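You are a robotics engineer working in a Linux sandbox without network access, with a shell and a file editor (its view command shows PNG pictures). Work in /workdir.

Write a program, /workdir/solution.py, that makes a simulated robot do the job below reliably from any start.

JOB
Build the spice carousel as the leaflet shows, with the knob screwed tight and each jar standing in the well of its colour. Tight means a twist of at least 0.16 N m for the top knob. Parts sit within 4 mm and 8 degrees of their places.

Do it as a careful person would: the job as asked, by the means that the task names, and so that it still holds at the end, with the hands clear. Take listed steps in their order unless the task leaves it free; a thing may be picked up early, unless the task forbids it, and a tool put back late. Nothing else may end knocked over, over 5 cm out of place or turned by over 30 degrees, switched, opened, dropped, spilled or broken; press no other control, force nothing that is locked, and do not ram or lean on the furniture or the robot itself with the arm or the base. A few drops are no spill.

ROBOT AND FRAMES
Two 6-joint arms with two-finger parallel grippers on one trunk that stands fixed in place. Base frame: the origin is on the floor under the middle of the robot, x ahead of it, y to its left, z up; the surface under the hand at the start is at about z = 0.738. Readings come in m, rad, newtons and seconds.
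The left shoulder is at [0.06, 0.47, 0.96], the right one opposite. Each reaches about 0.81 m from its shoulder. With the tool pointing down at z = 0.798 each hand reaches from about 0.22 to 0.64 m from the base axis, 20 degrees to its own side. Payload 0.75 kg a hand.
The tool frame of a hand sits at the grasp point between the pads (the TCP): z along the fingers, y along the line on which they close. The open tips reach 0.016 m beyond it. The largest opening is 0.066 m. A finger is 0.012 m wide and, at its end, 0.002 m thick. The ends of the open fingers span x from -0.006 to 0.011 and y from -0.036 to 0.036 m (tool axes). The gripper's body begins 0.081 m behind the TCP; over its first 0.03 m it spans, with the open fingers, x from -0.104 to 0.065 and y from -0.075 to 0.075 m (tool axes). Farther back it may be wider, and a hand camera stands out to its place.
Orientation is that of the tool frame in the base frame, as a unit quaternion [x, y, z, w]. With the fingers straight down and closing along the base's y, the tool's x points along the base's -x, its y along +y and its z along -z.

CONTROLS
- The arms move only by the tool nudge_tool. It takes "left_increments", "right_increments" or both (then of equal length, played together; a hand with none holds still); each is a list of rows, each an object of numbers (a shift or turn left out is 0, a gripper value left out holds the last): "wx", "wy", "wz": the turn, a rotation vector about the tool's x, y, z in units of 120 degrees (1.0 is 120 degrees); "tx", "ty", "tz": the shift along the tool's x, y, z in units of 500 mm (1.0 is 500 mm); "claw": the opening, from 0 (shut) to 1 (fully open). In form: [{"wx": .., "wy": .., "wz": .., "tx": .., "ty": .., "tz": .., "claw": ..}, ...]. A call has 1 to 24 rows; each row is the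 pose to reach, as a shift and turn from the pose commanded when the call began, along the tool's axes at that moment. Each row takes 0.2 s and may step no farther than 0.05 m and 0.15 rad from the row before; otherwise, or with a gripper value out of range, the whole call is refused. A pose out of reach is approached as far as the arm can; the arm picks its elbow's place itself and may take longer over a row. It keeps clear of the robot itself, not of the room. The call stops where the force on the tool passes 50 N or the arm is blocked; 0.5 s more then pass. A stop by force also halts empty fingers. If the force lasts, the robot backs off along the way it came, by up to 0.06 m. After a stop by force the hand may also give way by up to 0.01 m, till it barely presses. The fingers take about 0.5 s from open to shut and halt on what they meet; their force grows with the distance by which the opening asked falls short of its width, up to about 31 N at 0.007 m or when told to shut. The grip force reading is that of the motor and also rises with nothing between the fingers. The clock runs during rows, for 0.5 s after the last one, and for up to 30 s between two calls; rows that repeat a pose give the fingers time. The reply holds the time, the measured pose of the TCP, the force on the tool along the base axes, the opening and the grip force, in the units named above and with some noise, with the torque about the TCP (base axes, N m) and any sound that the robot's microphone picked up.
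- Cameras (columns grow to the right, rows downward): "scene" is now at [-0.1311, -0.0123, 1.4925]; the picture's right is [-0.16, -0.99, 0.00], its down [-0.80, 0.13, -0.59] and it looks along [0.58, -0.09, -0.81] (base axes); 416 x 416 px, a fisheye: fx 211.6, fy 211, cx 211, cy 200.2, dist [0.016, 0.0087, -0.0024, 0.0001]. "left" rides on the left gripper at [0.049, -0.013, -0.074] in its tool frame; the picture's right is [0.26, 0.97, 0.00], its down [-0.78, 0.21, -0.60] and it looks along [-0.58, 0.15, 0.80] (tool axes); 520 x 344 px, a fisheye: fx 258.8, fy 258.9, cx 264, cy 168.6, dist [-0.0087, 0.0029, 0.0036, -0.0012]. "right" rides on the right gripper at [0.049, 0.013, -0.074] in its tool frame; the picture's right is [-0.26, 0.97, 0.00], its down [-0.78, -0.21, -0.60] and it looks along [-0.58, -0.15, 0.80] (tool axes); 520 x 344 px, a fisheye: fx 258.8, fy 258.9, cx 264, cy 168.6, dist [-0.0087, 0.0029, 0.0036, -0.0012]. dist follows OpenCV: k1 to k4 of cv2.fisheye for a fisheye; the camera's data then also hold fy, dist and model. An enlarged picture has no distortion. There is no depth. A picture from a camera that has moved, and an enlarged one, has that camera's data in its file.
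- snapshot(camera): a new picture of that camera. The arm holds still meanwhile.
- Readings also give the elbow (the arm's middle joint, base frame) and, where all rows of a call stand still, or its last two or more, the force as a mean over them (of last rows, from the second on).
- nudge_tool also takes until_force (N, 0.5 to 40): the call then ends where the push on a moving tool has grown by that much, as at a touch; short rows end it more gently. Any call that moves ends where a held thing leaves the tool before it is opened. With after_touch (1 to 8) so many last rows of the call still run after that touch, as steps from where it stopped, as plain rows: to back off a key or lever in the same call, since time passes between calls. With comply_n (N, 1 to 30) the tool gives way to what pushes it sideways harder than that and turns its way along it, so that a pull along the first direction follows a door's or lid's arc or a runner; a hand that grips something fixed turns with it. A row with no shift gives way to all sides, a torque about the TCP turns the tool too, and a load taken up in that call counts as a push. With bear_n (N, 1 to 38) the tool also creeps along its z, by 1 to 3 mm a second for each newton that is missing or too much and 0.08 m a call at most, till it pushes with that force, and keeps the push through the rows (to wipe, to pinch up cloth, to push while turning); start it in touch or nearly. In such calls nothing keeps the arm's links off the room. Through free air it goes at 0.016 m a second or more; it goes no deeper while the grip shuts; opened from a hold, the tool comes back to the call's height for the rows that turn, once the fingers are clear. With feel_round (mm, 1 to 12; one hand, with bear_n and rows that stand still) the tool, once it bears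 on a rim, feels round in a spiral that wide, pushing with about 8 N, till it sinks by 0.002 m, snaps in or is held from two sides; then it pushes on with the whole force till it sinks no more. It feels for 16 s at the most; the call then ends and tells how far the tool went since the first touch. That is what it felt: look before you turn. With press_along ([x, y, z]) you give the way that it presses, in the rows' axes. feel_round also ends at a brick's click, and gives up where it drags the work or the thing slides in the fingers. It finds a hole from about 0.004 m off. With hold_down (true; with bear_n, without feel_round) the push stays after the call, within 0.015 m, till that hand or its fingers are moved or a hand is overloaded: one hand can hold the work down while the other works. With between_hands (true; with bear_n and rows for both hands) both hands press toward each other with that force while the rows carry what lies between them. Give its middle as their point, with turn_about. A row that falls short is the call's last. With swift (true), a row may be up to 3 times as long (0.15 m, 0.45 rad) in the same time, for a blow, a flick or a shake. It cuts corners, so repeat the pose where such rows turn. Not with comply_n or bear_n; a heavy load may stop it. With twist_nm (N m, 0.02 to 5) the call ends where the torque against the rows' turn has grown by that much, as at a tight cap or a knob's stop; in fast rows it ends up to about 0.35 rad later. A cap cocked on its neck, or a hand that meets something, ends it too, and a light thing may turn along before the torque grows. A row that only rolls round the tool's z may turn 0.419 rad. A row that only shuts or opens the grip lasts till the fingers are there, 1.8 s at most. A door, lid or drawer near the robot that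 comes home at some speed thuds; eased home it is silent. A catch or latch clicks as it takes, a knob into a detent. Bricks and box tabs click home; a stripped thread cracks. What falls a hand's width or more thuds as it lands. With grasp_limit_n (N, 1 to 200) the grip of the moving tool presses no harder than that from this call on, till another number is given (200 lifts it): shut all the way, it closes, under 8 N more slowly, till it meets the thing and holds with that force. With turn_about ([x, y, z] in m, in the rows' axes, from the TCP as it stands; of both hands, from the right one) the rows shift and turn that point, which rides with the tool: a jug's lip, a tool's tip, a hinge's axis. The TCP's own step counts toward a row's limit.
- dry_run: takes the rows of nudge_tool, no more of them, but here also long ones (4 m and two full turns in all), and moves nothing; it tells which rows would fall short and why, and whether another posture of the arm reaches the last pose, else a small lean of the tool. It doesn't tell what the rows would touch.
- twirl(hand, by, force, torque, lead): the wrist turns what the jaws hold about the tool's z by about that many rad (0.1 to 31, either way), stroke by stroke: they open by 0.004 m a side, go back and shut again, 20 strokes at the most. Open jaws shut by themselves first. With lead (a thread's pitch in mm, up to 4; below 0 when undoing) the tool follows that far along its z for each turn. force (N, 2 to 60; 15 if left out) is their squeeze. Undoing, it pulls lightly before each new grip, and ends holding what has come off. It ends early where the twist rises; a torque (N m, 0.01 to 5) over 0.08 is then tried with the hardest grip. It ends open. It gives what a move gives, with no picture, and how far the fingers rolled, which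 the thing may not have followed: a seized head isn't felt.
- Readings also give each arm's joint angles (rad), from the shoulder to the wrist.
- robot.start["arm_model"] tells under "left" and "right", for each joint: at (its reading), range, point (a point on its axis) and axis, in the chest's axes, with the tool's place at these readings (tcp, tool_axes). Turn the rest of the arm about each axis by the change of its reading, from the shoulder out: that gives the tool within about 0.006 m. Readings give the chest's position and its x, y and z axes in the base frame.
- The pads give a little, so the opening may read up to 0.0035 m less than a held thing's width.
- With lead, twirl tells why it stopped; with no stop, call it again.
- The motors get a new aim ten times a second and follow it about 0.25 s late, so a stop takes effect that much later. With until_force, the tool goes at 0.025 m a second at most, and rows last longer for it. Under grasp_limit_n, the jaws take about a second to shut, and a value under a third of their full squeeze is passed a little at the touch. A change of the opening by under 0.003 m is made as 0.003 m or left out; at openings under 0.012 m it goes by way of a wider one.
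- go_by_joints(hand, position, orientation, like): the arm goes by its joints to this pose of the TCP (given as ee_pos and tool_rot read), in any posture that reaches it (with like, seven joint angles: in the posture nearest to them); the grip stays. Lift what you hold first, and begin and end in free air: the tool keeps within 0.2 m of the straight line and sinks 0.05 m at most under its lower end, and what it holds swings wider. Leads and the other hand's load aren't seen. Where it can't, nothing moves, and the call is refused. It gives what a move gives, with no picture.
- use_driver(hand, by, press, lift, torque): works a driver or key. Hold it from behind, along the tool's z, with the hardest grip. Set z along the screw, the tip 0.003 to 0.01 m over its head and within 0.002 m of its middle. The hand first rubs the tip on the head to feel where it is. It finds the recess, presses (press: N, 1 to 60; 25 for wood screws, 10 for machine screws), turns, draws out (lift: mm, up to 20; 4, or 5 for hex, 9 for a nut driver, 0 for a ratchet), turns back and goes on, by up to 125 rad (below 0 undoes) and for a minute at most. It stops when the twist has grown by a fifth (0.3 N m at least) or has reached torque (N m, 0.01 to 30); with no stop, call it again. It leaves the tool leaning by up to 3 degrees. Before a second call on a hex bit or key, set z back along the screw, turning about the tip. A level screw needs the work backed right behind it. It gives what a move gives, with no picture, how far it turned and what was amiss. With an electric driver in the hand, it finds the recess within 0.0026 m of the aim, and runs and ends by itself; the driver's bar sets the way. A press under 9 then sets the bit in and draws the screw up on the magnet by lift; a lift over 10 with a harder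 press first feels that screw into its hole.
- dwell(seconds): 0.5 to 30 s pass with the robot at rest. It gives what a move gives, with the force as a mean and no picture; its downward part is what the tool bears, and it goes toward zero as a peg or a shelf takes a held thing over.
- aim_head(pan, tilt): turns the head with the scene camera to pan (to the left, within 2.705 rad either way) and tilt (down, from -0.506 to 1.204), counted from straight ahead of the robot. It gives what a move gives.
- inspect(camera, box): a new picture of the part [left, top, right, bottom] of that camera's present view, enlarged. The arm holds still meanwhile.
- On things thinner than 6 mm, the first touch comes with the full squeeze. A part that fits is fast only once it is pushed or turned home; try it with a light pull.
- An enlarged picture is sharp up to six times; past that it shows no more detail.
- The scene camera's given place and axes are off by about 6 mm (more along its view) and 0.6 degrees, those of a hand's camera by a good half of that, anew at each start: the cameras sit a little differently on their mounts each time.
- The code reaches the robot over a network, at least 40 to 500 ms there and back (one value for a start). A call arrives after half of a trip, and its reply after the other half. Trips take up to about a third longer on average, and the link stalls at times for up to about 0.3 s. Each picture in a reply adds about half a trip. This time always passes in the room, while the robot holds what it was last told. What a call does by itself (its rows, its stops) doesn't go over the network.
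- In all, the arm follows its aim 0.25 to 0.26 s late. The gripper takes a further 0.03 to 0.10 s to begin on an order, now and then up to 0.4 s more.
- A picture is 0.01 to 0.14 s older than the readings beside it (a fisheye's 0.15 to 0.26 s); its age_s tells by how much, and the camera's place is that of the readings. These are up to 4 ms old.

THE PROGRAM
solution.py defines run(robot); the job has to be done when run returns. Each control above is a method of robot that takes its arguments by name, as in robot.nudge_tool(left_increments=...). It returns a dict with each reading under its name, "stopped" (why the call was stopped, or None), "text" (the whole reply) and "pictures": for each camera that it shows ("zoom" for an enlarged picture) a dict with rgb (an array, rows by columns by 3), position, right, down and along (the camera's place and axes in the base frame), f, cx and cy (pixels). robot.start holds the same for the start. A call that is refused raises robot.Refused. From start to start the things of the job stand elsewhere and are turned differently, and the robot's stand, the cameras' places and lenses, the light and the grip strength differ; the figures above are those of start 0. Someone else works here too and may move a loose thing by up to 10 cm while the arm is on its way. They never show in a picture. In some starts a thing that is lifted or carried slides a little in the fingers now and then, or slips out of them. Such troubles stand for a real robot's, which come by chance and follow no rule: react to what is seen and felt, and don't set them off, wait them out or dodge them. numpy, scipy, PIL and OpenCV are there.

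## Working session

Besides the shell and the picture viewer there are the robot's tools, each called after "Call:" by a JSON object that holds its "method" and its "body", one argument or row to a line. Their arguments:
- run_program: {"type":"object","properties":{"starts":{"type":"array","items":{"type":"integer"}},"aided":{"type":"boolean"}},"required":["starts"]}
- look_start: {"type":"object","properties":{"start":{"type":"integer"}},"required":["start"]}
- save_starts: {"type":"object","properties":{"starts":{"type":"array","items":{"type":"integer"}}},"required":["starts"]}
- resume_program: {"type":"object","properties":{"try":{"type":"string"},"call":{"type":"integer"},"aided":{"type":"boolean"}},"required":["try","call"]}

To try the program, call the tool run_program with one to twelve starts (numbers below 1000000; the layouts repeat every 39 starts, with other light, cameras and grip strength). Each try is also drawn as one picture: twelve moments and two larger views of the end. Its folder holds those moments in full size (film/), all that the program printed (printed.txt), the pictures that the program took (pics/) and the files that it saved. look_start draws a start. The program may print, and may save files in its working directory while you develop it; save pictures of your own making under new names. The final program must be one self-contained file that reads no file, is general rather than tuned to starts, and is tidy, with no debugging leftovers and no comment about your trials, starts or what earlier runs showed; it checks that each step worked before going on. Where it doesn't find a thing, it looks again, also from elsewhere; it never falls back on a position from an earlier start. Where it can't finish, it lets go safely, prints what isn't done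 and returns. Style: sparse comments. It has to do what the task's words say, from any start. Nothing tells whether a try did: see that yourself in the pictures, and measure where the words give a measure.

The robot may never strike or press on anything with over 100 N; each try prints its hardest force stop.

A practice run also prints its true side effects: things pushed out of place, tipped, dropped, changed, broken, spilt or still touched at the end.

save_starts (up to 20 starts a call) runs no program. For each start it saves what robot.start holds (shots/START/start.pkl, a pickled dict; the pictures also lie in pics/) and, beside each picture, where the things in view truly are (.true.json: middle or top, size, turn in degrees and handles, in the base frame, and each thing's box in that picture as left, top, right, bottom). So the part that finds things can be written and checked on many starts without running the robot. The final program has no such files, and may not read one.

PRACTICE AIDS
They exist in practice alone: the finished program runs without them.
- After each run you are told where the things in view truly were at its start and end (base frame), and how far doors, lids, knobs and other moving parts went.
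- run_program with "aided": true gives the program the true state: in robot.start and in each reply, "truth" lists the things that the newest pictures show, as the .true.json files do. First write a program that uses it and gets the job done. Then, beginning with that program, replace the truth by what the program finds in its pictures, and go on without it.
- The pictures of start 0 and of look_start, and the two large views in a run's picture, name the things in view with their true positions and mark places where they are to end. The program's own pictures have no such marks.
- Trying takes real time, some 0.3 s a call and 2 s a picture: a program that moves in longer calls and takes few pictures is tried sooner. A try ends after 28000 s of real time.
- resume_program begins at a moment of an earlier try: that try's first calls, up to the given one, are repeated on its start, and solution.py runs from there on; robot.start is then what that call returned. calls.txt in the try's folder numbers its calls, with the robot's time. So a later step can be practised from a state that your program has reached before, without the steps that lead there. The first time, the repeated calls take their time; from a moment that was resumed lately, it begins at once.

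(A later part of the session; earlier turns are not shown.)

```bash
cd /workdir && wc -l src/* dev/* && cat dev/build.sh && cat src/p1_geometry.py
```

```text
    352 src/p1_geometry.py
    245 src/p2_vision.py
    162 src/p3_finder.py
    219 src/p4_robot.py
    202 src/p5_planner.py
    109 src/p6_worker.py
    189 src/p7_job.py
      4 dev/a.txt
     11 dev/b.txt
      6 dev/build.sh
   1061 dev/cal1.pkl
     19 dev/col.pkl
     19 dev/e1.py
    123 dev/fit0.py
     24 dev/kin0.py
     31 dev/lay.py
    133 dev/lay1.png
     69 dev/lay2.png
     39 dev/lib0.py
     30 dev/load.py
   3262 dev/m.png
   7913 dev/m2.png
     13 dev/mont.py
     10 dev/moves.py
     28 dev/replay.py
     22 dev/shape.py
      8 dev/t1.py
      7 dev/t10.py
     21 dev/t11.py
     53 dev/t12.py
     19 dev/t13.py
     20 dev/t14.py
     66 dev/t2.py
     24 dev/t3.py
     17 dev/t4.py
     18 dev/t5.py
     16 dev/t6.py
     16 dev/t7.py
     29 dev/t8.py
     12 dev/t9.py
     55 dev/trace.py
     28 dev/wrap.py
     22 dev/x1.py
     18 dev/x2.py
     30 dev/x3.py
  14774 total
#!/bin/bash
# build.sh final | build.sh dev [extra.py...]   (RESUME="('path',n)")
cd /workdir
if [ "$1" = final ]; then cat src/p[0-9]*.py > solution.py; exit; fi
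shift
( cat src/p[0-9]*.py; for f in "$@"; do echo; cat $f; done; echo "RESUME=${RESUME:-None}"; cat dev/wrap.py ) > solution.py
"""Builds the spice carousel in the leaflet's order.

All parts are found and measured by fitting their outlines to the pictures; the same
fit calibrates the arms and cameras. One hand carries a part while the other watches.
"""
import functools
import itertools
from collections import namedtuple

import cv2
import numpy as np
from numpy.linalg import inv, norm
from scipy.optimize import linear_sum_assignment
from scipy.spatial import ConvexHull, cKDTree
from scipy.spatial.transform import Rotation

MM = 1e-3
DEG = np.pi / 180
X, Y, Z = np.eye(3)


class Trouble(Exception):
    """A step did not work; it may after a new look at the table."""


# ---------------------------------------------------------------- poses

def pose(shift=(0, 0, 0), turn=(0, 0, 0)):
    shift, turn = np.broadcast_arrays(np.asarray(shift, float), np.asarray(turn, float))
    out = np.zeros(shift.shape[:-1] + (4, 4))
    out[..., :3, :3] = Rotation.from_rotvec(turn.reshape(-1, 3).copy()).as_matrix().reshape(turn.shape + (3,))
    out[..., :3, 3] = shift
    out[..., 3, 3] = 1
    return out


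def about(axis, angle):
    return pose(turn=np.multiply.outer(angle, axis))


def origin(frame):
    return frame[..., :3, 3]


def axis_of(frame):
    return frame[..., :3, 2]


def turn_of(frame):
    return Rotation.from_matrix(frame[..., :3, :3]).as_rotvec()


def tilt_of(frame):
    return np.arccos(np.clip(frame[..., 2, 2], -1, 1))


def apply(frame, points):
    return points @ np.swapaxes(frame[..., :3, :3], -1, -2) + origin(frame)[..., None, :]


def shifted(frame, by):
    return pose(by) @ frame


def unit(vectors):
    return vectors / (norm(vectors, axis=-1, keepdims=True) + 1e-12)


def bearing_of(vector):
    return np.arctan2(vector[..., 1], vector[..., 0])


def level(angle):
    return np.stack([np.cos(angle), np.sin(angle), np.zeros_like(angle)], -1)


def upright(frame, at):
    """The frame set on the point `at` with its z turned straight up the shortest way."""
    out = pose(turn=unit(np.cross(axis_of(frame), Z)) * tilt_of(frame)) @ frame
    out[:3, 3] = at
    return out


def spread(xy=0.0, z=0.0, tilt=0.0, yaw=0.0):
    """Standard deviations of a pose, from mm and degrees."""
    return np.array([xy * MM, xy * MM, z * MM, tilt * DEG, tilt * DEG, yaw * DEG])


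class Frame:
    def __init__(self, parent=None, local=None):
        self.parent = parent
        self.local = np.eye(4) if local is None else local

    @property
    def pose(self):
        return self.local if self.parent is None else self.parent.pose @ self.local

    @property
    def at(self):
        return origin(self.pose).copy()

    def attach(self, parent, where=None):
        where = self.pose if where is None else where
        self.parent, self.local = parent, inv(parent.pose) @ where

    def lineage(self):
        return [self] + (self.parent.lineage() if self.parent else [])

    def adjoint(self):
        """Maps a small move in this frame's axes to a twist about the base's origin."""
        axes = self.pose[:3, :3]
        return np.block([[axes, np.cross(self.at, axes.T).T], [np.zeros((3, 3)), axes]])


# ---------------------------------------------------------------- the kit

LOWER = ('red', 'yellow', 'green', 'blue', 'white')
UPPER = ('orange', 'purple', 'black', 'pink')
WELLS = {'large tray': dict(zip(LOWER, 56 * level(np.arange(5) * 72 * DEG))),
         'small tray': dict(zip(UPPER, 48 * level(np.arange(4) * 90 * DEG)))}
WELL_FLOOR, WELL_RIM, FOOT_TOP, THREAD_PITCH = 5.0, 16.8, 20.2, 1.25


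def tray_tubes(kind, radius, height):
    wells = [(x, y, 25.3, 22.1, WELL_FLOOR, WELL_RIM, 'tbh') for x, y, _ in WELLS[kind].values()]
    return [(0, 0, 14, 5.2, WELL_FLOOR, height, 'tsh'), (0, 0, radius, 0, 0, WELL_FLOOR, 'tb')] + wells


# Upright tubes: x, y, outer and inner radius, bottom, top (mm, before the kit's scale is
# measured) and which edges show: top, bottom, sides, hole. The first tube is the one to grip.
TUBES = {
    'foot': [(0, 0, 4.95, 0, FOOT_TOP, 203.5, 's'), (0, 0, 3.9, 0, 204, 217.6, 'ts'),
             (0, 0, 66, 0, 0, 8, 'tbs'), (0, 0, 42, 0, 8, 13, ''), (0, 0, 22, 0, 13, 18, '')],
    'bearing': [(0, 0, 20.7, 5.3, 0, 9.9, 'tbsh')],
    'large tray': tray_tubes('large tray', 85.5, 34.1),
    'column': [(0, 0, 13.6, 5.3, 0, 62, 'tbsh')],
    'small tray': tray_tubes('small tray', 77.5, 78),
    'knob': [(0, 0, 15, 0, 9, 19.8, 'ts'), (0, 0, 16, 0, 3, 9, 'b'), (0, 0, 9, 0, 0, 3, '')],
    'jar': [(0, 0, 20.8, 0, 55, 67.7, 'tbs'), (0, 0, 20.9, 0, 12, 40, 's'), (0, 0, 20, 0, 0, 55, '')],
}


class Thing(Frame):
    def __init__(self, kind, colour=None):
        super().__init__()
        self.kind, self.colour = kind, colour
        self.name = f'{colour} {kind}' if colour else kind
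        self.shape = np.array([tube[:6] for tube in TUBES[kind]]) * MM
        self.edges = [tube[6] for tube in TUBES[kind]]
        self.scale = 1.0

    @property
    def tubes(self):
        return self.shape * self.scale

    @property
    def height(self):
        return self.tubes[:, 5].max()

    @property
    def radius(self):
        return self.tubes[:, 2].max()

    @property
    def grip_width(self):
        return 2 * self.tubes[0, 2]

    @property
    def middle(self):
        return self.at + axis_of(self.pose) * self.height / 2

    @property
    def top(self):
        return self.at + axis_of(self.pose) * self.height

    @property
    def bulk(self):
        return np.hypot(self.radius, self.height / 2)

    def outline(self, eye, spacing):
        """Edge points and their tangents in the thing's own frame, as seen from `eye` there."""
        points, tangents = [], []
        for (x, y, outer, inner, low, high), edges in zip(self.tubes, self.edges):
            centre = np.array([x, y, 0])
            for edge, radius, z in (('t', outer, high), ('b', outer, low), ('h', inner, high), ('h', inner, low)):
                if edge not in edges:
                    continue
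                count = int(np.clip(2 * np.pi * radius / spacing, 10, 140))
                out = level(np.arange(count) * 2 * np.pi / count)
                rim = centre + radius * out + z * Z
                wall_shows = (((eye - rim) * out).sum(1) > 0) == (edge != 'h')
                face_shows = eye[2] > z if z == high else eye[2] < z
                keep = wall_shows != face_shows
                if edge == 'h' and radius < 0.01:
                    keep[:] = face_shows
                points.append(rim[keep])
                tangents.append(np.cross(Z, out[keep]))
            away = norm((eye - centre)[:2])
            if 's' in edges and away > 1.2 * outer:
                count = int(min((high - low) * away / norm(eye) / spacing, 50))
                heights = low + (high - low) * (np.arange(count) + 0.5) / max(count, 1)
                for side in (1, -1):
                    foot = centre + outer * level(bearing_of(eye - centre) + side * np.arccos(outer / away))
                    points.append(foot + np.outer(heights, Z))
                    tangents.append(np.tile(Z, (count, 1)))
        return np.vstack(points), np.vstack(tangents)

    def hides(self, points, eye):
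        back = inv(self.pose)
        points = apply(back, points)[:, None]
        ray = apply(back, eye[None]) - points + 1e-9
        x, y, outer, inner, low, high = (self.tubes + np.array([0, 0, -1, 1, 1, -1]) * 0.3 * MM).T
        px, py = points[..., 0] - x, points[..., 1] - y
        flat = ray[..., 0] ** 2 + ray[..., 1] ** 2
        nearest = -(px * ray[..., 0] + py * ray[..., 1]) / flat
        wide, narrow = (np.sqrt(np.maximum(nearest ** 2 - (px ** 2 + py ** 2 - r ** 2) / flat, 0))
                        for r in (outer, inner))
        ends = (np.array([low, high])[:, None] - points[..., 2]) / ray[..., 2]
        enter = np.maximum(np.maximum(nearest - wide, ends.min(0)), 0)
        leave = np.minimum(np.minimum(nearest + wide, ends.max(0)), 1)
        return ((enter < leave) & ((enter < nearest - narrow) | (leave > nearest + narrow))).any(1)

    def distance(self, points):
        points = apply(inv(self.pose), points)[..., None, :]
        x, y, outer, _, low, high = self.tubes.T
        across = np.hypot(points[..., 0] - x, points[..., 1] - y) - outer
        along = np.maximum(low - points[..., 2], points[..., 2] - high)
        outside = np.hypot(np.maximum(across, 0), np.maximum(along, 0))
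        return (outside + np.minimum(np.maximum(across, along), 0)).min(-1)

    def pieces(self):
        """Points on each convex piece, in the thing's own frame."""
        for x, y, outer, _, low, high in self.tubes:
            ring = [x, y, 0] + outer * level(np.arange(0, 2 * np.pi, min(0.012 / outer, 0.53)))
            yield np.vstack([ring + z * Z for z in np.linspace(low, high, 2 + int((high - low) / 0.025))])

    def skin(self):
        return np.vstack(list(self.pieces()))


class Leaflet(Thing):
    """The A3 sheet that leans on its stand; its origin is the middle of the lower edge."""
    height, radius, bulk = 0.265, 0.21, 0.3
    corners = np.array([[0, -210, 4], [0, 210, 4], [152, 210, 265], [152, -210, 265]]) * MM

    def __init__(self):
        Frame.__init__(self)
        self.kind = self.name = 'leaflet'
        self.colour = None

    def outline(self, eye, spacing):
        sides = np.roll(self.corners, -1, 0) - self.corners
        shares = np.linspace(0.02, 0.98, 35)[:, None, None]
        return np.vstack(self.corners + shares * sides), np.tile(unit(sides), (len(shares), 1))

    def hides(self, points, eye):
        return np.zeros(len(points), bool)

    def distance(self, points):
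        points = apply(inv(self.pose), points)
        facing = unit(np.cross(self.corners[2] - self.corners[1], Y))
        return np.max([points @ facing, abs(points[..., 1]) - self.radius, points[..., 2] - self.height], 0) - 0.008

    def pieces(self):
        yield self.outline(None, None)[0]


# ---------------------------------------------------------------- the robot's build

UPPER_ARM, ELBOW_OFFSET, FOREARM, HAND = 0.30585, 0.19595, 0.3, 0.1997
JOINT_LOW = np.array([-3.0, -1.2, 0.42, -2.8, 0.2, -2.9])
JOINT_HIGH = np.array([3.0, 1.2, 2.85, 2.8, 2.12, 2.9])
JOINT_STIFFNESS = np.array([60, 200, 160, 75, 150, 10])
FULL_OPENING, FINGERTIP = 0.066, 0.016


def box(xs, ys, zs):
    return np.array(list(itertools.product(xs, ys, zs))) * MM


@functools.lru_cache(maxsize=None)
def hand_blocks(side, opening_mm):
    """Corners of the convex blocks that make up a hand, in tool axes; the camera is last."""
    half = opening_mm / 2
    knuckle = box((-26, 26), (half + 6, half + 27), [-45])
    finger = [np.vstack([box((-6, 6), (half, half + 2.5), [16]), knuckle]),
              np.vstack([knuckle, box((-20, 20), (half + 6, half + 26), [-81])])]
    bracket = np.vstack([box([-30], (-22, 22), (-116, -140)), box([-107], (-23, 23), (-104, -135))])
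    return finger + [block * [1, -1, 1] for block in finger] + [
        box((-20, 20), (-75, 75), (-80, -96)), box((-28, 31), (-75, 75), (-94, -101)),
        box((-33, 24), (-26, 26), (-100, -220)), bracket,
        box((25, 65), (side * 14 - 13, side * 14 + 13), (-65, -88))]


@functools.lru_cache(maxsize=None)
def hand_skin(side, opening_mm):
    points = []
    for block in hand_blocks(side, opening_mm):
        corners = block.reshape(2, 2, 2, 3)
        sizes = [norm(np.diff(corners, axis=k), axis=-1).max() for k in range(3)]
        grid = np.array(list(itertools.product(*[np.linspace(0, 1, 2 + int(s / 0.014)) for s in sizes])))
        grid = grid[(grid % 1 == 0).any(1)]
        shares = np.stack([1 - grid, grid], -1)
        points.append(np.einsum('na,nb,nc,abcd->nd', shares[:, 0], shares[:, 1], shares[:, 2], corners))
    return np.vstack(points)


def shoulder_of(side):
    """`side` is 1 for the right arm and -1 for the left."""
    return np.array([0.06, -0.47 * side, 0.96])


def forward(side, joints):
    """The elbow, the wrist and the tool's pose."""
    waist, shoulder, elbow, roll, pitch, spin = np.moveaxis(joints, -1, 0)
    base = pose(shoulder_of(side)) @ about(Z, side * waist)
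    elbow = base @ about(Y, shoulder + ELBOW_OFFSET) @ pose(UPPER_ARM * Z) @ about(Y, elbow - ELBOW_OFFSET)
    wrist = elbow @ pose(FOREARM * Z) @ about(Z, side * roll) @ about(Y, pitch) @ about(Z, side * spin)
    return origin(elbow), origin(wrist), wrist @ pose(HAND * Z)


def inverse(side, tool):
    reach = origin(tool) - HAND * axis_of(tool) - shoulder_of(side)
    length, heading = norm(reach, axis=-1), bearing_of(reach)
    bend = np.arccos(np.clip((length ** 2 - UPPER_ARM ** 2 - FOREARM ** 2) / (2 * UPPER_ARM * FOREARM), -1, 1))
    lift = np.arccos(reach[..., 2] / length) - np.arctan2(FOREARM * np.sin(bend), UPPER_ARM + FOREARM * np.cos(bend))
    wrist = about(Y, -lift - bend) @ about(Z, -heading) @ tool
    return np.stack([side * heading, lift - ELBOW_OFFSET, bend + ELBOW_OFFSET,
                     side * np.arctan2(wrist[..., 1, 2], wrist[..., 0, 2]), tilt_of(wrist),
                     side * np.arctan2(wrist[..., 2, 1], -wrist[..., 2, 0])], -1)


def joint_loads(joints):
    """Roughly the torque of the arm's own weight on each joint."""
    _, shoulder, elbow, roll, pitch, _ = np.moveaxis(joints, -1, 0)
    slope = shoulder + elbow
    hand = np.sin(slope) * np.cos(pitch) + np.cos(slope) * np.sin(pitch) * np.cos(roll)
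    loads = np.zeros_like(joints)
    loads[..., 2] = 3.4 * np.sin(slope) + 0.6 * hand
    loads[..., 1] = 6.2 * np.sin(shoulder + ELBOW_OFFSET) + loads[..., 2]
    loads[..., 3] = -0.6 * np.sin(slope) * np.sin(pitch) * np.sin(roll)
    loads[..., 4] = 0.6 * (np.cos(slope) * np.sin(pitch) + np.sin(slope) * np.cos(pitch) * np.cos(roll))
    return loads


def yield_per_newton(side, joints):
    """How far each joint gives way to a push on the fingers from below."""
    tools = forward(side, joints[..., None, :] + 1e-6 * np.eye(7, 6))[2]
    heights = (origin(tools) + 0.01 * axis_of(tools))[..., 2]
    return (heights[..., :6] - heights[..., 6:]) / 1e-6 / JOINT_STIFFNESS
```

```bash
cd /workdir && cat src/p2_vision.py src/p3_finder.py
```

```text
# ---------------------------------------------------------------- pictures

Outline = namedtuple('Outline', 'points pixels normals share')


def sample(image, pixels):
    grid = pixels.reshape(len(pixels), -1, 2).astype(np.float32)
    values = cv2.remap(image, grid, None, cv2.INTER_LINEAR, borderMode=cv2.BORDER_REPLICATE)
    return values.reshape(pixels.shape[:-1] + (-1,))


def given_pose(picture):
    axes = np.column_stack([picture['right'], picture['down'], picture['along']])
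    return pose(picture['position'], Rotation.from_matrix(axes).as_rotvec())


class View(Frame):
    """A picture. Its parent is where the calibration puts the camera."""

    def __init__(self, picture, rig, joints=None, blocks=()):
        super().__init__(Frame())
        self.rig, self.joints, self.given = rig, joints, given_pose(picture)
        self.focal = np.array([picture['f'], picture.get('fy', picture['f'])])
        self.centre = np.array([picture['cx'], picture['cy']])
        self.lens = picture.get('dist')
        self.image = cv2.GaussianBlur(picture['rgb'].astype(np.float32), (0, 0), 0.7)
        self.size = np.array(self.image.shape[1::-1])
        self.fields = {}
        self.recalibrate()
        self.screens = [ConvexHull(apply(inv(self.pose), block)).equations for block in blocks]

    def recalibrate(self):
        self.parent.local = self.rig.camera_pose(self, self.rig.error)

    def rig_jacobian(self):
        step = 1e-6
        errors = self.rig.error + step * np.eye(len(self.rig.error))
        moves = self.rig.camera_pose(self, errors) @ inv(self.parent.local)
        return np.hstack([origin(moves), turn_of(moves)]).T / step

    def project(self, points):
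        seen = (points - self.at) @ self.pose[:3, :3]
        if self.lens is None:
            return self.centre + self.focal * seen[..., :2] / np.maximum(seen[..., 2:], 1e-4)
        angle = np.minimum(np.arctan2(norm(seen[..., :2], axis=-1), seen[..., 2]), 1.6)
        radius = angle * np.polyval(np.r_[self.lens[::-1], 1], angle ** 2)
        return self.centre + self.focal * unit(seen[..., :2]) * radius[..., None]

    def on_plane(self, pixels, z):
        flat = (pixels - self.centre) / self.focal
        if self.lens is not None:
            angles = np.linspace(0, 1.4, 200)
            radii = angles * np.polyval(np.r_[self.lens[::-1], 1], angles ** 2)
            flat = unit(flat) * np.tan(np.interp(norm(flat, axis=-1, keepdims=True), radii, angles))
        ray = flat @ self.pose[:3, :2].T + axis_of(self.pose)
        return self.at + ray * (z - self.at[2]) / np.minimum(ray[..., 2:], -1e-3)

    def inside(self, pixels):
        framed = ((pixels > 3) & (pixels < self.size - 4)).all(-1)
        return framed if self.lens is None else framed & (norm((pixels - self.centre) / self.focal, axis=-1) < 1.02)

    def screened(self, points):
        """Which points the robot itself hides."""
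        rays, out = apply(inv(self.pose), points), np.zeros(len(points), bool)
        for planes in self.screens:
            slope = rays @ planes[:, :3].T + 1e-12
            cut = (1.2 * MM - planes[:, 3]) / slope
            out |= np.where(slope < 0, cut, 0).max(1) < np.minimum(np.where(slope > 0, cut, 1).min(1), 1)
        return out

    def edge_field(self, blur):
        """Edge directions as doubled angles, of length near 1 on any clear edge."""
        if blur not in self.fields:
            if blur:
                self.fields[blur] = cv2.GaussianBlur(self.edge_field(0), (0, 0), blur)
            else:
                gx, gy = (cv2.Sobel(self.image, -1, *order) / 8 for order in ((1, 0), (0, 1)))
                xx, yy, xy = (gx * gx).sum(2), (gy * gy).sum(2), (gx * gy).sum(2)
                power = xx + yy
                floor = 6 + 4 * np.median(power) + 0.3 * cv2.dilate(power, np.ones((5, 5)))
                field = 1.3 * np.dstack([xx - yy, 2 * xy]) / (power + floor)[..., None]
                self.fields[0] = field * self.inside(np.dstack(np.meshgrid(*map(np.arange, self.size))))[..., None]
        return self.fields[blur]

    def nearest_edges(self, outline, window):
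        """How far along its normal each outline point finds an edge, and how clear that is."""
        steps = np.arange(-window - 1.5, window + 1.51, 0.5)
        line = outline.pixels[:, None] + steps[:, None] * outline.normals[:, None]
        along = outline.normals[:, None, ::-1] * [1, -1]
        profile = sum(sample(self.image, line + k * along) for k in (-1, 0, 1)) / 3
        slope = cv2.GaussianBlur(norm(profile[:, 2:] - profile[:, :-2], axis=2), (5, 1), 0.8)
        before, here, after, steps = slope[:, :-2], slope[:, 1:-1], slope[:, 2:], steps[2:-2]
        merit = ((here > before) & (here >= after)) * np.sqrt(here) * np.exp(-(steps / window) ** 2)
        best = np.arange(len(merit)), merit.argmax(1)
        curve = np.minimum(before[best] - 2 * here[best] + after[best], -1e-6)
        offset = steps[best[1]] + np.clip(0.25 * (before[best] - after[best]) / curve, -0.5, 0.5)
        found = outline.pixels + offset[:, None] * outline.normals
        aligned = (sample(self.edge_field(0), found) * doubled(outline.normals)).sum(1)
        return offset, (merit[best] > 0) * np.clip(2.5 * aligned - 0.5, 0, 1)


def doubled(normals):
    return np.column_stack([normals[:, 0] ** 2 - normals[:, 1] ** 2, 2 * normals[:, 0] * normals[:, 1]])


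class Scene:
    """What is known of the table and the kit, and the means to fit that to pictures."""

    def __init__(self):
        self.table = Frame(local=pose(0.74 * Z))
        self.parts = {kind: Thing(kind) for kind in TUBES if kind != 'jar'}
        self.jars = {colour: Thing('jar', colour) for colour in LOWER + UPPER}
        self.kit = list(self.parts.values()) + list(self.jars.values())
        self.foot, self.leaflet = self.parts['foot'], Leaflet()
        self.random = np.random.default_rng(0)

    @property
    def things(self):
        return [thing for thing in self.kit + [self.leaflet] if thing.parent]

    @property
    def mm(self):
        return self.foot.scale * MM

    def set_scale(self, scale):
        for thing in self.kit:
            thing.scale = scale

    def riding(self, frame):
        return [thing for thing in self.things if frame in thing.lineage()]

    def hidden(self, points, eye, things):
        out = np.zeros(len(points), bool)
        rays = unit(points - eye)
        for thing in things:
            to = thing.middle - eye
            near = ~out & (to @ to - (rays @ to) ** 2 < thing.bulk ** 2)
            if near.any():
                out[near] = thing.hides(points[near], eye)
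        return out

    def visible(self, view, points, thing):
        seen = view.inside(view.project(points))
        if seen.any():
            others = [thing] + [other for other in self.things if other is not thing]
            seen[seen] = ~(view.screened(points[seen]) | self.hidden(points[seen], view.at, others))
        return seen

    def outline(self, view, thing, alone=False):
        frame, eye = thing.pose, view.at
        spacing = max(3 * norm(thing.middle - eye) / view.focal[0], 1.2 * MM)
        points, tangents = thing.outline(apply(inv(frame), eye[None])[0], spacing)
        points, tangents = apply(frame, points), tangents @ frame[:3, :3].T
        seen = ~thing.hides(points, eye) if alone else self.visible(view, points, thing)
        points, pixels = points[seen], view.project(points[seen])
        along = unit(view.project(points + 1e-4 * tangents[seen]) - pixels)
        return Outline(points, pixels, along[:, ::-1] * [1, -1], seen.mean())

    def outlines(self, views, things):
        for view, thing in itertools.product(views, things):
            margin = 1.5 * view.focal[0] * thing.bulk / norm(thing.middle - view.at)
            if (abs(view.project(thing.middle) - view.size / 2) < view.size / 2 + margin).all():
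                outline = self.outline(view, thing)
                if len(outline.points) > 5:
                    yield view, thing, outline

    def match(self, views, things):
        """The share of the visible outline that lies on edges, and how much outline is visible."""
        hits, share = [], 0.0
        for view, _, outline in self.outlines(views, things):
            offset, clear = view.nearest_edges(outline, 2)
            hits.append(clear * (abs(offset) < 1.5))
            share += outline.share
        return (np.concatenate(hits).mean() if hits else 0.0), share

    def search(self, views, frame, doubt, things=None):
        """Moves a thing's or a view's frame, within about its doubt, to where the outlines fit best."""
        seen = {}
        for view, _, outline in self.outlines(views, things or self.riding(frame)):
            seen.setdefault(view, []).append(np.hstack([outline.points, doubled(outline.normals)]))
        if not seen:
            return
        seen = {view: self.random.permutation(np.vstack(rows))[:160] for view, rows in seen.items()}
        count = 200 * int(np.count_nonzero(doubt))
        tries = self.random.normal(size=(3 * count, 6)) * doubt
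        tries[0] = 0
        for blur, shrink in ((2.5, 0.4), (1.5, 0.2), (1.5, 0.1), (0, 0.05), (0, 0)):
            moves = pose(tries[:, :3], tries[:, 3:])
            moves = frame.pose @ (inv(moves) if frame in views else moves) @ inv(frame.pose)
            score = sum((sample(view.edge_field(blur), view.project(apply(moves, rows[:, :3]))) * rows[:, 3:]).sum((1, 2))
                        for view, rows in seen.items())
            best = tries[np.argsort(0.15 * ((tries / (doubt + 1e-9)) ** 2).sum(1) - score)[:count // 20]]
            tries = np.vstack([best, np.repeat(best, 20, 0) + self.random.normal(size=(count, 6)) * doubt * shrink])
        frame.local = frame.local @ pose(best[0, :3], best[0, 3:])

    def fit(self, views, things, doubts, windows=(4, 3, 2, 1.5), rigs=(), scale_doubt=0.0):
        """Least squares on the edges, for the frames in `doubts`, the errors of `rigs` and the kit's scale."""
        priors = {**doubts, **{rig: rig.error_doubt for rig in rigs}, 'scale': np.array([scale_doubt])}
        ends = np.cumsum([len(prior) for prior in priors.values()])
        slots = {key: slice(end - len(prior), end) for (key, prior), end in zip(priors.items(), ends)}
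        sigma = np.concatenate(list(priors.values())) + 1e-12
        state = np.zeros(len(sigma))
        for rig in rigs:
            state[slots[rig]] = rig.error
        for view in set(views) & set(doubts):
            state[slots[view]] = np.r_[origin(view.local), turn_of(view.local)]
        state /= sigma
        for window in windows:
            rig_moves = {view: view.rig_jacobian() for view in views if view.rig in rigs}
            blocks = []
            for view, thing, outline in self.outlines(views, things):
                chain = np.zeros((7, len(sigma)))
                chain[6, slots['scale']] = 1
                for sign, frames in ((1, thing.lineage()), (-1, view.lineage())):
                    for frame in set(frames) & set(doubts):
                        chain[:6, slots[frame]] += sign * frame.adjoint()
                if view in rig_moves:
                    chain[:6, slots[view.rig]] = -rig_moves[view]
                nudged = view.project(outline.points + 1e-6 * np.eye(3)[:, None])
                pull = ((nudged - outline.pixels) * outline.normals).sum(2).T / 1e-6
                slopes = np.column_stack([pull, np.cross(outline.points, pull), ((outline.points - thing.at) * pull).sum(1)])
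                offset, clear = view.nearest_edges(outline, window)
                blocks.append((slopes, chain * sigma, offset, clear / (1 + (0.4 * MM * norm(pull, axis=1)) ** 2)))
            step = np.zeros(len(sigma))
            for softness in (1.0, 0.6, 0.4, 0.3, 0.3):
                trust = np.ones(len(sigma))
                for view in set(rig_moves) & set(doubts):
                    trust[slots[view]] = 1 / (1 + ((state + step)[slots[view]] ** 2).sum() / 20)
                normal, gradient = np.diag(trust), -trust * state
                for slopes, chain, offset, weight in blocks:
                    weight = weight / (1 + ((offset - slopes @ (chain @ step)) / (softness * window)) ** 2)
                    normal += chain.T @ (slopes.T * weight @ slopes) @ chain
                    gradient += chain.T @ (slopes.T @ (weight * offset))
                step = np.linalg.solve(normal, gradient)
            state += step
            step *= sigma
            for frame in doubts:
                frame.local = frame.local @ pose(*step[slots[frame]].reshape(2, 3))
            for rig in rigs:
                rig.error = rig.error + step[slots[rig]]
            for view in rig_moves:
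                view.recalibrate()
            self.set_scale(self.foot.scale * (1 + step[-1]))


# ---------------------------------------------------------------- finding things

WORK_AREA = np.array([[0.17, -0.68], [0.84, 0.68]])
PAINT = {'red': (155, 54, 53), 'yellow': (182, 147, 58), 'green': (57, 105, 66), 'blue': (60, 92, 144),
         'white': (190, 183, 178), 'orange': (185, 104, 55), 'purple': (100, 67, 120), 'black': (60, 57, 56),
         'pink': (177, 118, 137)}
CIRCLE = level(np.arange(24) * 15 * DEG)
SURE_MATCH = 0.66


def tint(rgb):
    rgb = np.asarray(rgb) + 8.0
    grey = rgb.mean(-1, keepdims=True)
    return np.concatenate([(rgb - grey) / rgb.max(-1, keepdims=True), 0.25 * np.log(grey)], -1)


class Finder:
    """Finds things on the table without knowing where they were."""

    def __init__(self, scene):
        self.scene = scene

    def free_field(self, view):
        """The picture's edges without those of the things already known."""
        taken = np.zeros(view.size[::-1], np.uint8)
        for thing in self.scene.things:
            for piece in thing.pieces():
                pixels = view.project(apply(thing.pose, piece))
                if view.inside(pixels).any():
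                    cv2.fillConvexPoly(taken, cv2.convexHull(np.clip(pixels, -2e3, 2e3).astype(np.int32)), 1)
        free = 1 - cv2.dilate(taken, np.ones((3, 3)))
        return np.dstack([view.edge_field(1.0) * free[..., None], free])

    def sightings(self, view, thing, stance, count):
        """The best places in one picture for the thing in this stance, as (score, pose)."""
        table = self.scene.table
        middle = apply(stance, thing.height / 2 * Z[None])[0]
        z, block, pad = table.at[2] + middle[2], int(max(view.focal[0] / 16, 24)), 260
        field = np.pad(self.free_field(view), ((pad, pad), (pad, pad), (0, 0)))
        patches = np.lib.stride_tricks.sliding_window_view(field, (block, block), (0, 1))
        scores = np.zeros(view.size[::-1] + block, np.float32)
        for left, top in itertools.product(*(range(0, size, block) for size in view.size)):
            centre = np.array([left, top]) + block / 2
            spot = view.on_plane(centre, z)
            if (spot[:2] < WORK_AREA[0] - 0.04).any() or (spot[:2] > WORK_AREA[1] + 0.04).any():
                continue
            thing.attach(table, shifted(stance, spot - middle))
            outline = self.scene.outline(view, thing, alone=True)
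            every = 1 + len(outline.points) // 150
            corners = np.round(outline.pixels[::every] - block / 2).astype(int) + pad
            corners = np.clip(corners, 0, np.array(patches.shape[1::-1]) - 1)
            hit = patches[corners[:, 1], corners[:, 0]]
            total = np.einsum('nkab,nk->ab', hit[:, :2], doubled(outline.normals[::every]).astype(np.float32))
            scores[top:top + block, left:left + block] = total / (0.65 * hit[:, 2].sum(0) + 0.35 * len(hit))
        thing.parent = None
        peaks = np.argwhere((scores == cv2.dilate(scores, np.ones((13, 13)))) & (scores > 0.1))
        found = []
        for row, column in sorted(peaks, key=lambda peak: -scores[tuple(peak)]):
            spot = view.on_plane(np.array([column, row]), z)
            if len(found) < count and (spot[:2] > WORK_AREA[0]).all() and (spot[:2] < WORK_AREA[1]).all():
                found.append((scores[row, column], shifted(stance, spot - middle)))
        return found

    def off_colour(self, views, thing, colour):
        """How far from this colour the visible points of a jar's lid or of a tray's well are."""
        marks = 21 * CIRCLE + 61 * Z if thing.colour else WELLS[thing.kind][colour] + 23.5 * CIRCLE + WELL_RIM * Z
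        marks = apply(thing.pose, marks * self.scene.mm)
        seen = [sample(view.image, view.project(marks))[self.scene.visible(view, marks, thing)] for view in views]
        return norm(tint(np.vstack(seen)) - tint(PAINT[colour]), axis=1)

    def turn_tray(self, views, tray):
        """Finds a tray's turn by the colours of its wells and of the jars in them."""
        views = sorted(views, key=lambda view: -self.scene.outline(view, tray).share)[:1]
        marks = [(tray, colour) for colour in WELLS[tray.kind]]
        marks += [(jar, jar.colour) for jar in self.scene.riding(tray) if jar.colour]

        def misfit(local):
            tray.local = local
            return np.concatenate([[0.5]] + [self.off_colour(views, *mark) for mark in marks]).clip(0, 0.5).mean()

        for span, step in ((180, 8), (6, 2)):
            tray.local = min(tray.local @ about(Z, np.arange(-span, span + 1, step) * DEG), key=misfit)

    def try_place(self, views, thing, place):
        """Fits the thing near this place and tells how well it matches there."""
        scene = self.scene
        thing.attach(Frame(scene.table, pose(origin(place) - scene.table.at)), place)
        scene.fit(views, [thing], {thing.parent: spread(4, yaw=8 * (tilt_of(place) > 0.1))}, (4, 2))
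        if thing.kind in WELLS:
            self.turn_tray(views, thing)
            scene.fit(views, [thing], {thing: spread(4, yaw=5)})
        thing.attach(scene.table)
        match, share = scene.match(views, [thing])
        skin = np.vstack([apply(thing.pose, thing.skin()), thing.middle])
        clash = any(other.distance(skin).min() < -4 * MM for other in scene.things if other is not thing)
        return 0.0 if clash else match * min(1, 0.5 + 1.25 * share)

    def find_like(self, views, things, stances):
        """Places as many of these like things as show clearly, and returns them."""
        probe = Thing(things[0].kind)
        probe.scale = things[0].scale
        if probe.kind in WELLS:
            probe.edges[2:] = [''] * len(WELLS[probe.kind])
        seen = [found for view in views for stance in stances for found in self.sightings(view, probe, stance, 9)]
        places = []
        for _, place in sorted(seen, key=lambda found: -found[0]):
            if len(places) < len(things) + 3 and all(norm(origin(place - other)) > 0.012 for other in places):
                places.append(place)
        found = []
        for thing in things:
            tried = [(self.try_place(views, thing, place), k, thing.pose) for k, place in enumerate(places[:4])]
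            match, best, place = max(tried, default=(0, 0, None))
            thing.parent = None
            if match < SURE_MATCH - 0.1 * (thing.kind in WELLS):
                break
            thing.attach(self.scene.table, place)
            found.append(thing)
            del places[best]
        return found

    def find_foot(self, views):
        """Finds the foot and sizes the kit by it."""
        scene, foot, seen = self.scene, self.scene.foot, []
        for scale, view in itertools.product((0.93, 0.975, 1.02, 1.07), views):
            scene.set_scale(scale)
            seen += [(score, scale, place) for score, place in self.sightings(view, foot, np.eye(4), 1)]
        for _, scale, place in sorted(seen, key=lambda found: -found[0])[:5]:
            scene.set_scale(scale)
            foot.attach(scene.table, place)
            scene.fit(views, [foot], {foot: spread(10)}, (6, 4, 3, 2), scale_doubt=0.05)
            if scene.match(views, [foot])[0] > SURE_MATCH:
                return
        foot.parent = None

    def find_leaflet(self, views):
        scene, leaflet, tried = self.scene, self.scene.leaflet, []
        for _, place in self.sightings(views[0], leaflet, np.eye(4), 8):
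            leaflet.attach(scene.table, place)
            scene.search(views[:1], leaflet, spread(15, yaw=5))
            scene.fit(views, [leaflet], {leaflet: spread(10, yaw=3)}, (8, 5, 3, 2))
            tried.append((scene.match(views, [leaflet])[0], len(tried), leaflet.local))
        match, _, leaflet.local = max(tried, default=(0, 0, None))
        if match < 0.55:
            leaflet.parent = None

    def find(self, views):
        """Looks for all things whose places are not known, the large ones first."""
        for kind in ('foot', 'large tray', 'small tray', 'jar', 'column', 'knob', 'bearing'):
            missing = [thing for thing in self.scene.kit if thing.kind == kind and not thing.parent]
            found = missing and self.find_like(views, missing, [np.eye(4)])
            if found and kind == 'jar':
                self.sort_jars(views, found, missing)

    def sort_jars(self, views, found, missing):
        costs = [[np.median(np.r_[self.off_colour(views, jar, other.colour), 0.5]) for other in missing] for jar in found]
        places = [jar.pose for jar in found]
        for jar in found:
            jar.parent = None
        for row, column in zip(*linear_sum_assignment(costs)):
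            missing[column].attach(self.scene.table, places[row])
```

```bash
cd /workdir && cat src/p4_robot.py
```

```text
# ---------------------------------------------------------------- driving the robot

class Link:
    """The robot and its newest readings."""

    def __init__(self, robot):
        self.robot, self.readings = robot, dict(robot.start)

    def call(self, control, **arguments):
        try:
            reply = getattr(self.robot, control)(**arguments)
        except self.robot.Refused as refusal:
            raise Trouble(f'{control} was refused: {refusal}') from refusal
        self.readings.update(reply)
        return reply


class Camera:
    """A camera with the errors of whatever carries it."""

    def look(self):
        self.wide = self.view_of(self.link.call('snapshot', camera=self.name)['pictures'][self.name])
        return self.wide

    def enlarge(self, point, radius):
        """An enlarged picture of a ball in the last full one."""
        wide = self.wide
        half = int(np.clip(wide.focal[0] * np.arctan2(radius, norm(point - wide.at)), 22, 160))
        left, top = np.clip(wide.project(point) - half, 0, wide.size - 2 * half).astype(int).tolist()
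        reply = self.link.call('inspect', camera=self.name, box=[left, top, left + 2 * half, top + 2 * half])
        return self.view_of(reply['pictures']['zoom'])


class Head(Camera):
    name = 'scene'
    error_doubt = spread(6, 10, 0.6, 0.6)

    def __init__(self, link, arms):
        self.link, self.arms, self.error = link, arms, np.zeros(6)

    def camera_pose(self, view, error):
        return view.given @ pose(error[..., :3], error[..., 3:])

    def view_of(self, picture):
        return View(picture, self, blocks=[block for arm in self.arms for block in arm.hand() + arm.limbs()])


class Lag:
    """Learns how far each joint rests from its aim, by its load and the way it came."""
    noise = np.array([1, 1.2, 1.5, 3, 3, 3]) * 1e-3

    def __init__(self):
        self.weights = np.array([[0, -3, 0, 0], [8, -3, 1.7, -1.7], [8, -4, 0, 0],
                                 [0, -2, 0, 0], [2, -3, 0, 0], [0, -3, 0, 0]]) * 1e-3
        self.doubt = np.tile(np.diag([3e-3, 2e-3, 7e-4, 7e-4]) ** 2, (6, 1, 1))

    @staticmethod
    def features(joints, ways):
        loads = joint_loads(joints)
        return np.stack([np.ones_like(ways), ways, loads, ways * abs(loads)], -1)

    def __call__(self, joints, ways):
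        return (self.features(joints, ways) * self.weights).sum(-1)

    def learn(self, joints, ways, lags, moved):
        features, surprise = self.features(joints, ways), lags - self(joints, ways)
        self.doubt[:, 0, 0] += 5e-4 ** 2
        for k in np.flatnonzero(moved | (surprise * ways < 0)):
            reach = self.doubt[k] @ features[k]
            gain = reach / (features[k] @ reach + self.noise[k] ** 2)
            self.weights[k] += gain * surprise[k]
            self.doubt[k] -= np.outer(gain, reach)


class Arm(Frame, Camera):
    """As a frame, the true pose of the tool. The errors are those of the joints' zeros,
    their sag under load, the shoulder's place and the camera's seat."""
    error_doubt = np.r_[np.array([1.2, 1.2, 1.2, 3, 3, 3, 0, 0.05, 0.15, 0.3, 0.3, 0]) * DEG,
                        np.full(3, 6 * MM), spread(3, 4, 0.3, 0.3)]

    def __init__(self, link, name):
        super().__init__()
        self.link, self.name, self.side = link, name, 1 if name == 'right' else -1
        self.error, self.lag = np.zeros(len(self.error_doubt)), Lag()
        self.error[7:9] = 0.02 * DEG, 0.15 * DEG
        self.shoulder = shoulder_of(self.side)
        self.mount = inv(self.read_pose()) @ given_pose(link.readings['pictures'][name])
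        self.rest = inverse(self.side, pose(self.shoulder + [0.25, 0, 0.15], np.pi * Y))
        self.lose_aim()

    def reading(self, what):
        return np.array(self.link.readings[f'{self.name}_{what}'])

    def read_pose(self):
        return pose(self.reading('ee_pos'), Rotation.from_quat(self.reading('tool_rot')).as_rotvec())

    def read(self):
        self.joints = inverse(self.side, self.read_pose())
        self.opening = float(self.reading('width'))
        self.local = self.tool_at(self.joints)

    def lose_aim(self):
        self.read()
        self.ways, self.aim_known = np.zeros(6), False
        self.aim = self.joints - self.lag(self.joints, self.ways)

    def tool_at(self, joints, error=None):
        error = self.error if error is None else error
        true = joints + error[..., :6] + error[..., 6:12] * joint_loads(joints)
        return shifted(forward(self.side, true)[2], error[..., 12:15])

    def joints_for(self, tool):
        joints = inverse(self.side, shifted(tool, -self.error[12:15])) - self.error[:6]
        return joints - self.error[6:12] * joint_loads(joints - self.error[6:12] * joint_loads(joints))

    def reach(self, points):
        return norm((points - self.shoulder - self.error[12:15])[..., :2], axis=-1)

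    def camera_pose(self, view, error):
        seat = inv(forward(self.side, view.joints)[2]) @ view.given
        return self.tool_at(view.joints, error) @ seat @ pose(error[..., 15:18], error[..., 18:])

    def hand(self):
        return [apply(self.pose, block) for block in hand_blocks(self.side, round(self.opening / MM))]

    def limbs(self):
        elbow, wrist, _ = forward(self.side, self.joints + self.error[:6])
        cube = box(*[(-40, 40)] * 3)
        return [np.vstack([elbow + cube, end + cube]) for end in (self.shoulder, wrist)]

    def view_of(self, picture):
        return View(picture, self, self.joints, self.hand()[:-1])

    def act(self, control, **arguments):
        reply = self.link.call(control, **arguments)
        self.read()
        if reply['stopped']:
            self.lose_aim()
            raise Trouble(f'the {self.name} arm stopped: {reply["stopped"]}')
        return reply

    def look(self):
        self.act('dwell', seconds=0.8)
        return super().look()

    def send(self, aims, claw=None, **options):
        moves = inv(forward(self.side, self.aim)[2]) @ forward(self.side, aims)[2]
        values = np.hstack([origin(moves) / 0.5, turn_of(moves) / (120 * DEG)])
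        rows = [dict(zip(('tx', 'ty', 'tz', 'wx', 'wy', 'wz'), row)) for row in values.tolist()]
        if claw is not None:
            rows[0]['claw'] = claw
        self.act('nudge_tool', **{f'{self.name}_increments': rows}, **options)
        self.aim = aims[-1]

    def follow(self, legs, pace=0.028, learn=True, press=0.0):
        """Goes along legs of joint angles by `pace` metres a row, with the joints' lag made up for."""
        path = self.joints[None]
        for leg in legs:
            path = np.vstack([path, paced(self.side, np.vstack([path[-1], leg]), pace, 0.1)])
        path = path[1:]
        aims, ways, turned_at = [], self.ways, path[0]
        for here, there in zip(path, path[1:]):
            onward = np.where(abs(there - here) > 4e-4, np.sign(there - here), ways)
            if (onward != ways)[:3].any() and pace < 0.02:
                aims.append(here - self.lag(here, onward))
            ways, turned_at = onward, np.where(onward != ways, here, turned_at)
            aims.append(there - self.lag(there, ways))
        aims = np.array(aims) - press * yield_per_newton(self.side, np.array(aims))
        for first in range(0, len(aims), 24):
            self.send(aims[first:first + 24])
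        self.ways = ways
        if learn and self.aim_known:
            self.lag.learn(self.joints, ways, self.joints - self.aim, (self.joints - turned_at) * ways > 2e-3)

    def line(self, start, goal):
        """Joint angles along the straight way between two poses of the tool."""
        move = inv(start) @ goal
        shares = np.linspace(0, 1, 2 + int(norm(origin(move)) / 0.01 + norm(turn_of(move)) / 0.05))[:, None]
        return self.joints_for(start @ pose(shares * origin(move), shares * turn_of(move)))

    def slide(self, goal, pace=0.008, learn=True):
        self.follow([self.line(self.pose, goal)[1:]], pace, learn)

    def miss(self, goal, point):
        return (apply(goal, point[None]) - apply(self.pose, point[None]))[0]

    def settle(self, goal, point=0.01 * Z, within=0.5 * MM):
        """Corrects the pose till this point of the tool stands over its goal."""
        for _ in range(6):
            miss = self.miss(goal, point)
            if norm(miss[:2]) < within and abs(miss[2]) < 2 * within:
                return
            self.slide(goal)

    def set_opening(self, opening, **options):
        self.send(np.tile(self.aim, (3, 1)), float(np.clip(opening / FULL_OPENING, 0, 1)), **options)

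    def find_aim(self):
        """Gives the motors a known aim again, at the place of rest."""
        rest = forward(self.side, self.rest)[2]
        self.act('go_by_joints', hand=self.name, position=origin(rest).tolist(),
                 orientation=Rotation.from_matrix(rest[:3, :3]).as_quat().tolist(),
                 like=np.insert(self.rest, 2, 0).tolist())
        self.aim, self.aim_known = self.rest, True


def paced(side, corners, shift, turn):
    """A path of joint angles cut into even steps of at most this shift and turn."""
    fine = np.vstack([np.linspace(here, there, 2 + int(abs(there - here).max() / 0.05))[:-1]
                      for here, there in zip(corners, corners[1:])] + [corners[-1]])
    tools = forward(side, fine)[2]
    moves = inv(tools[:-1]) @ tools[1:]
    costs = np.max([norm(origin(moves), axis=1) / shift, norm(turn_of(moves), axis=1) / turn,
                    abs(np.diff(fine, axis=0)).max(1) / turn], 0)
    spent = np.r_[0, np.cumsum(costs + 1e-9)]
    steps = np.linspace(0, spent[-1], 2 + int(spent[-1]))
    return np.column_stack([np.interp(steps, spent, joint) for joint in fine.T])
```

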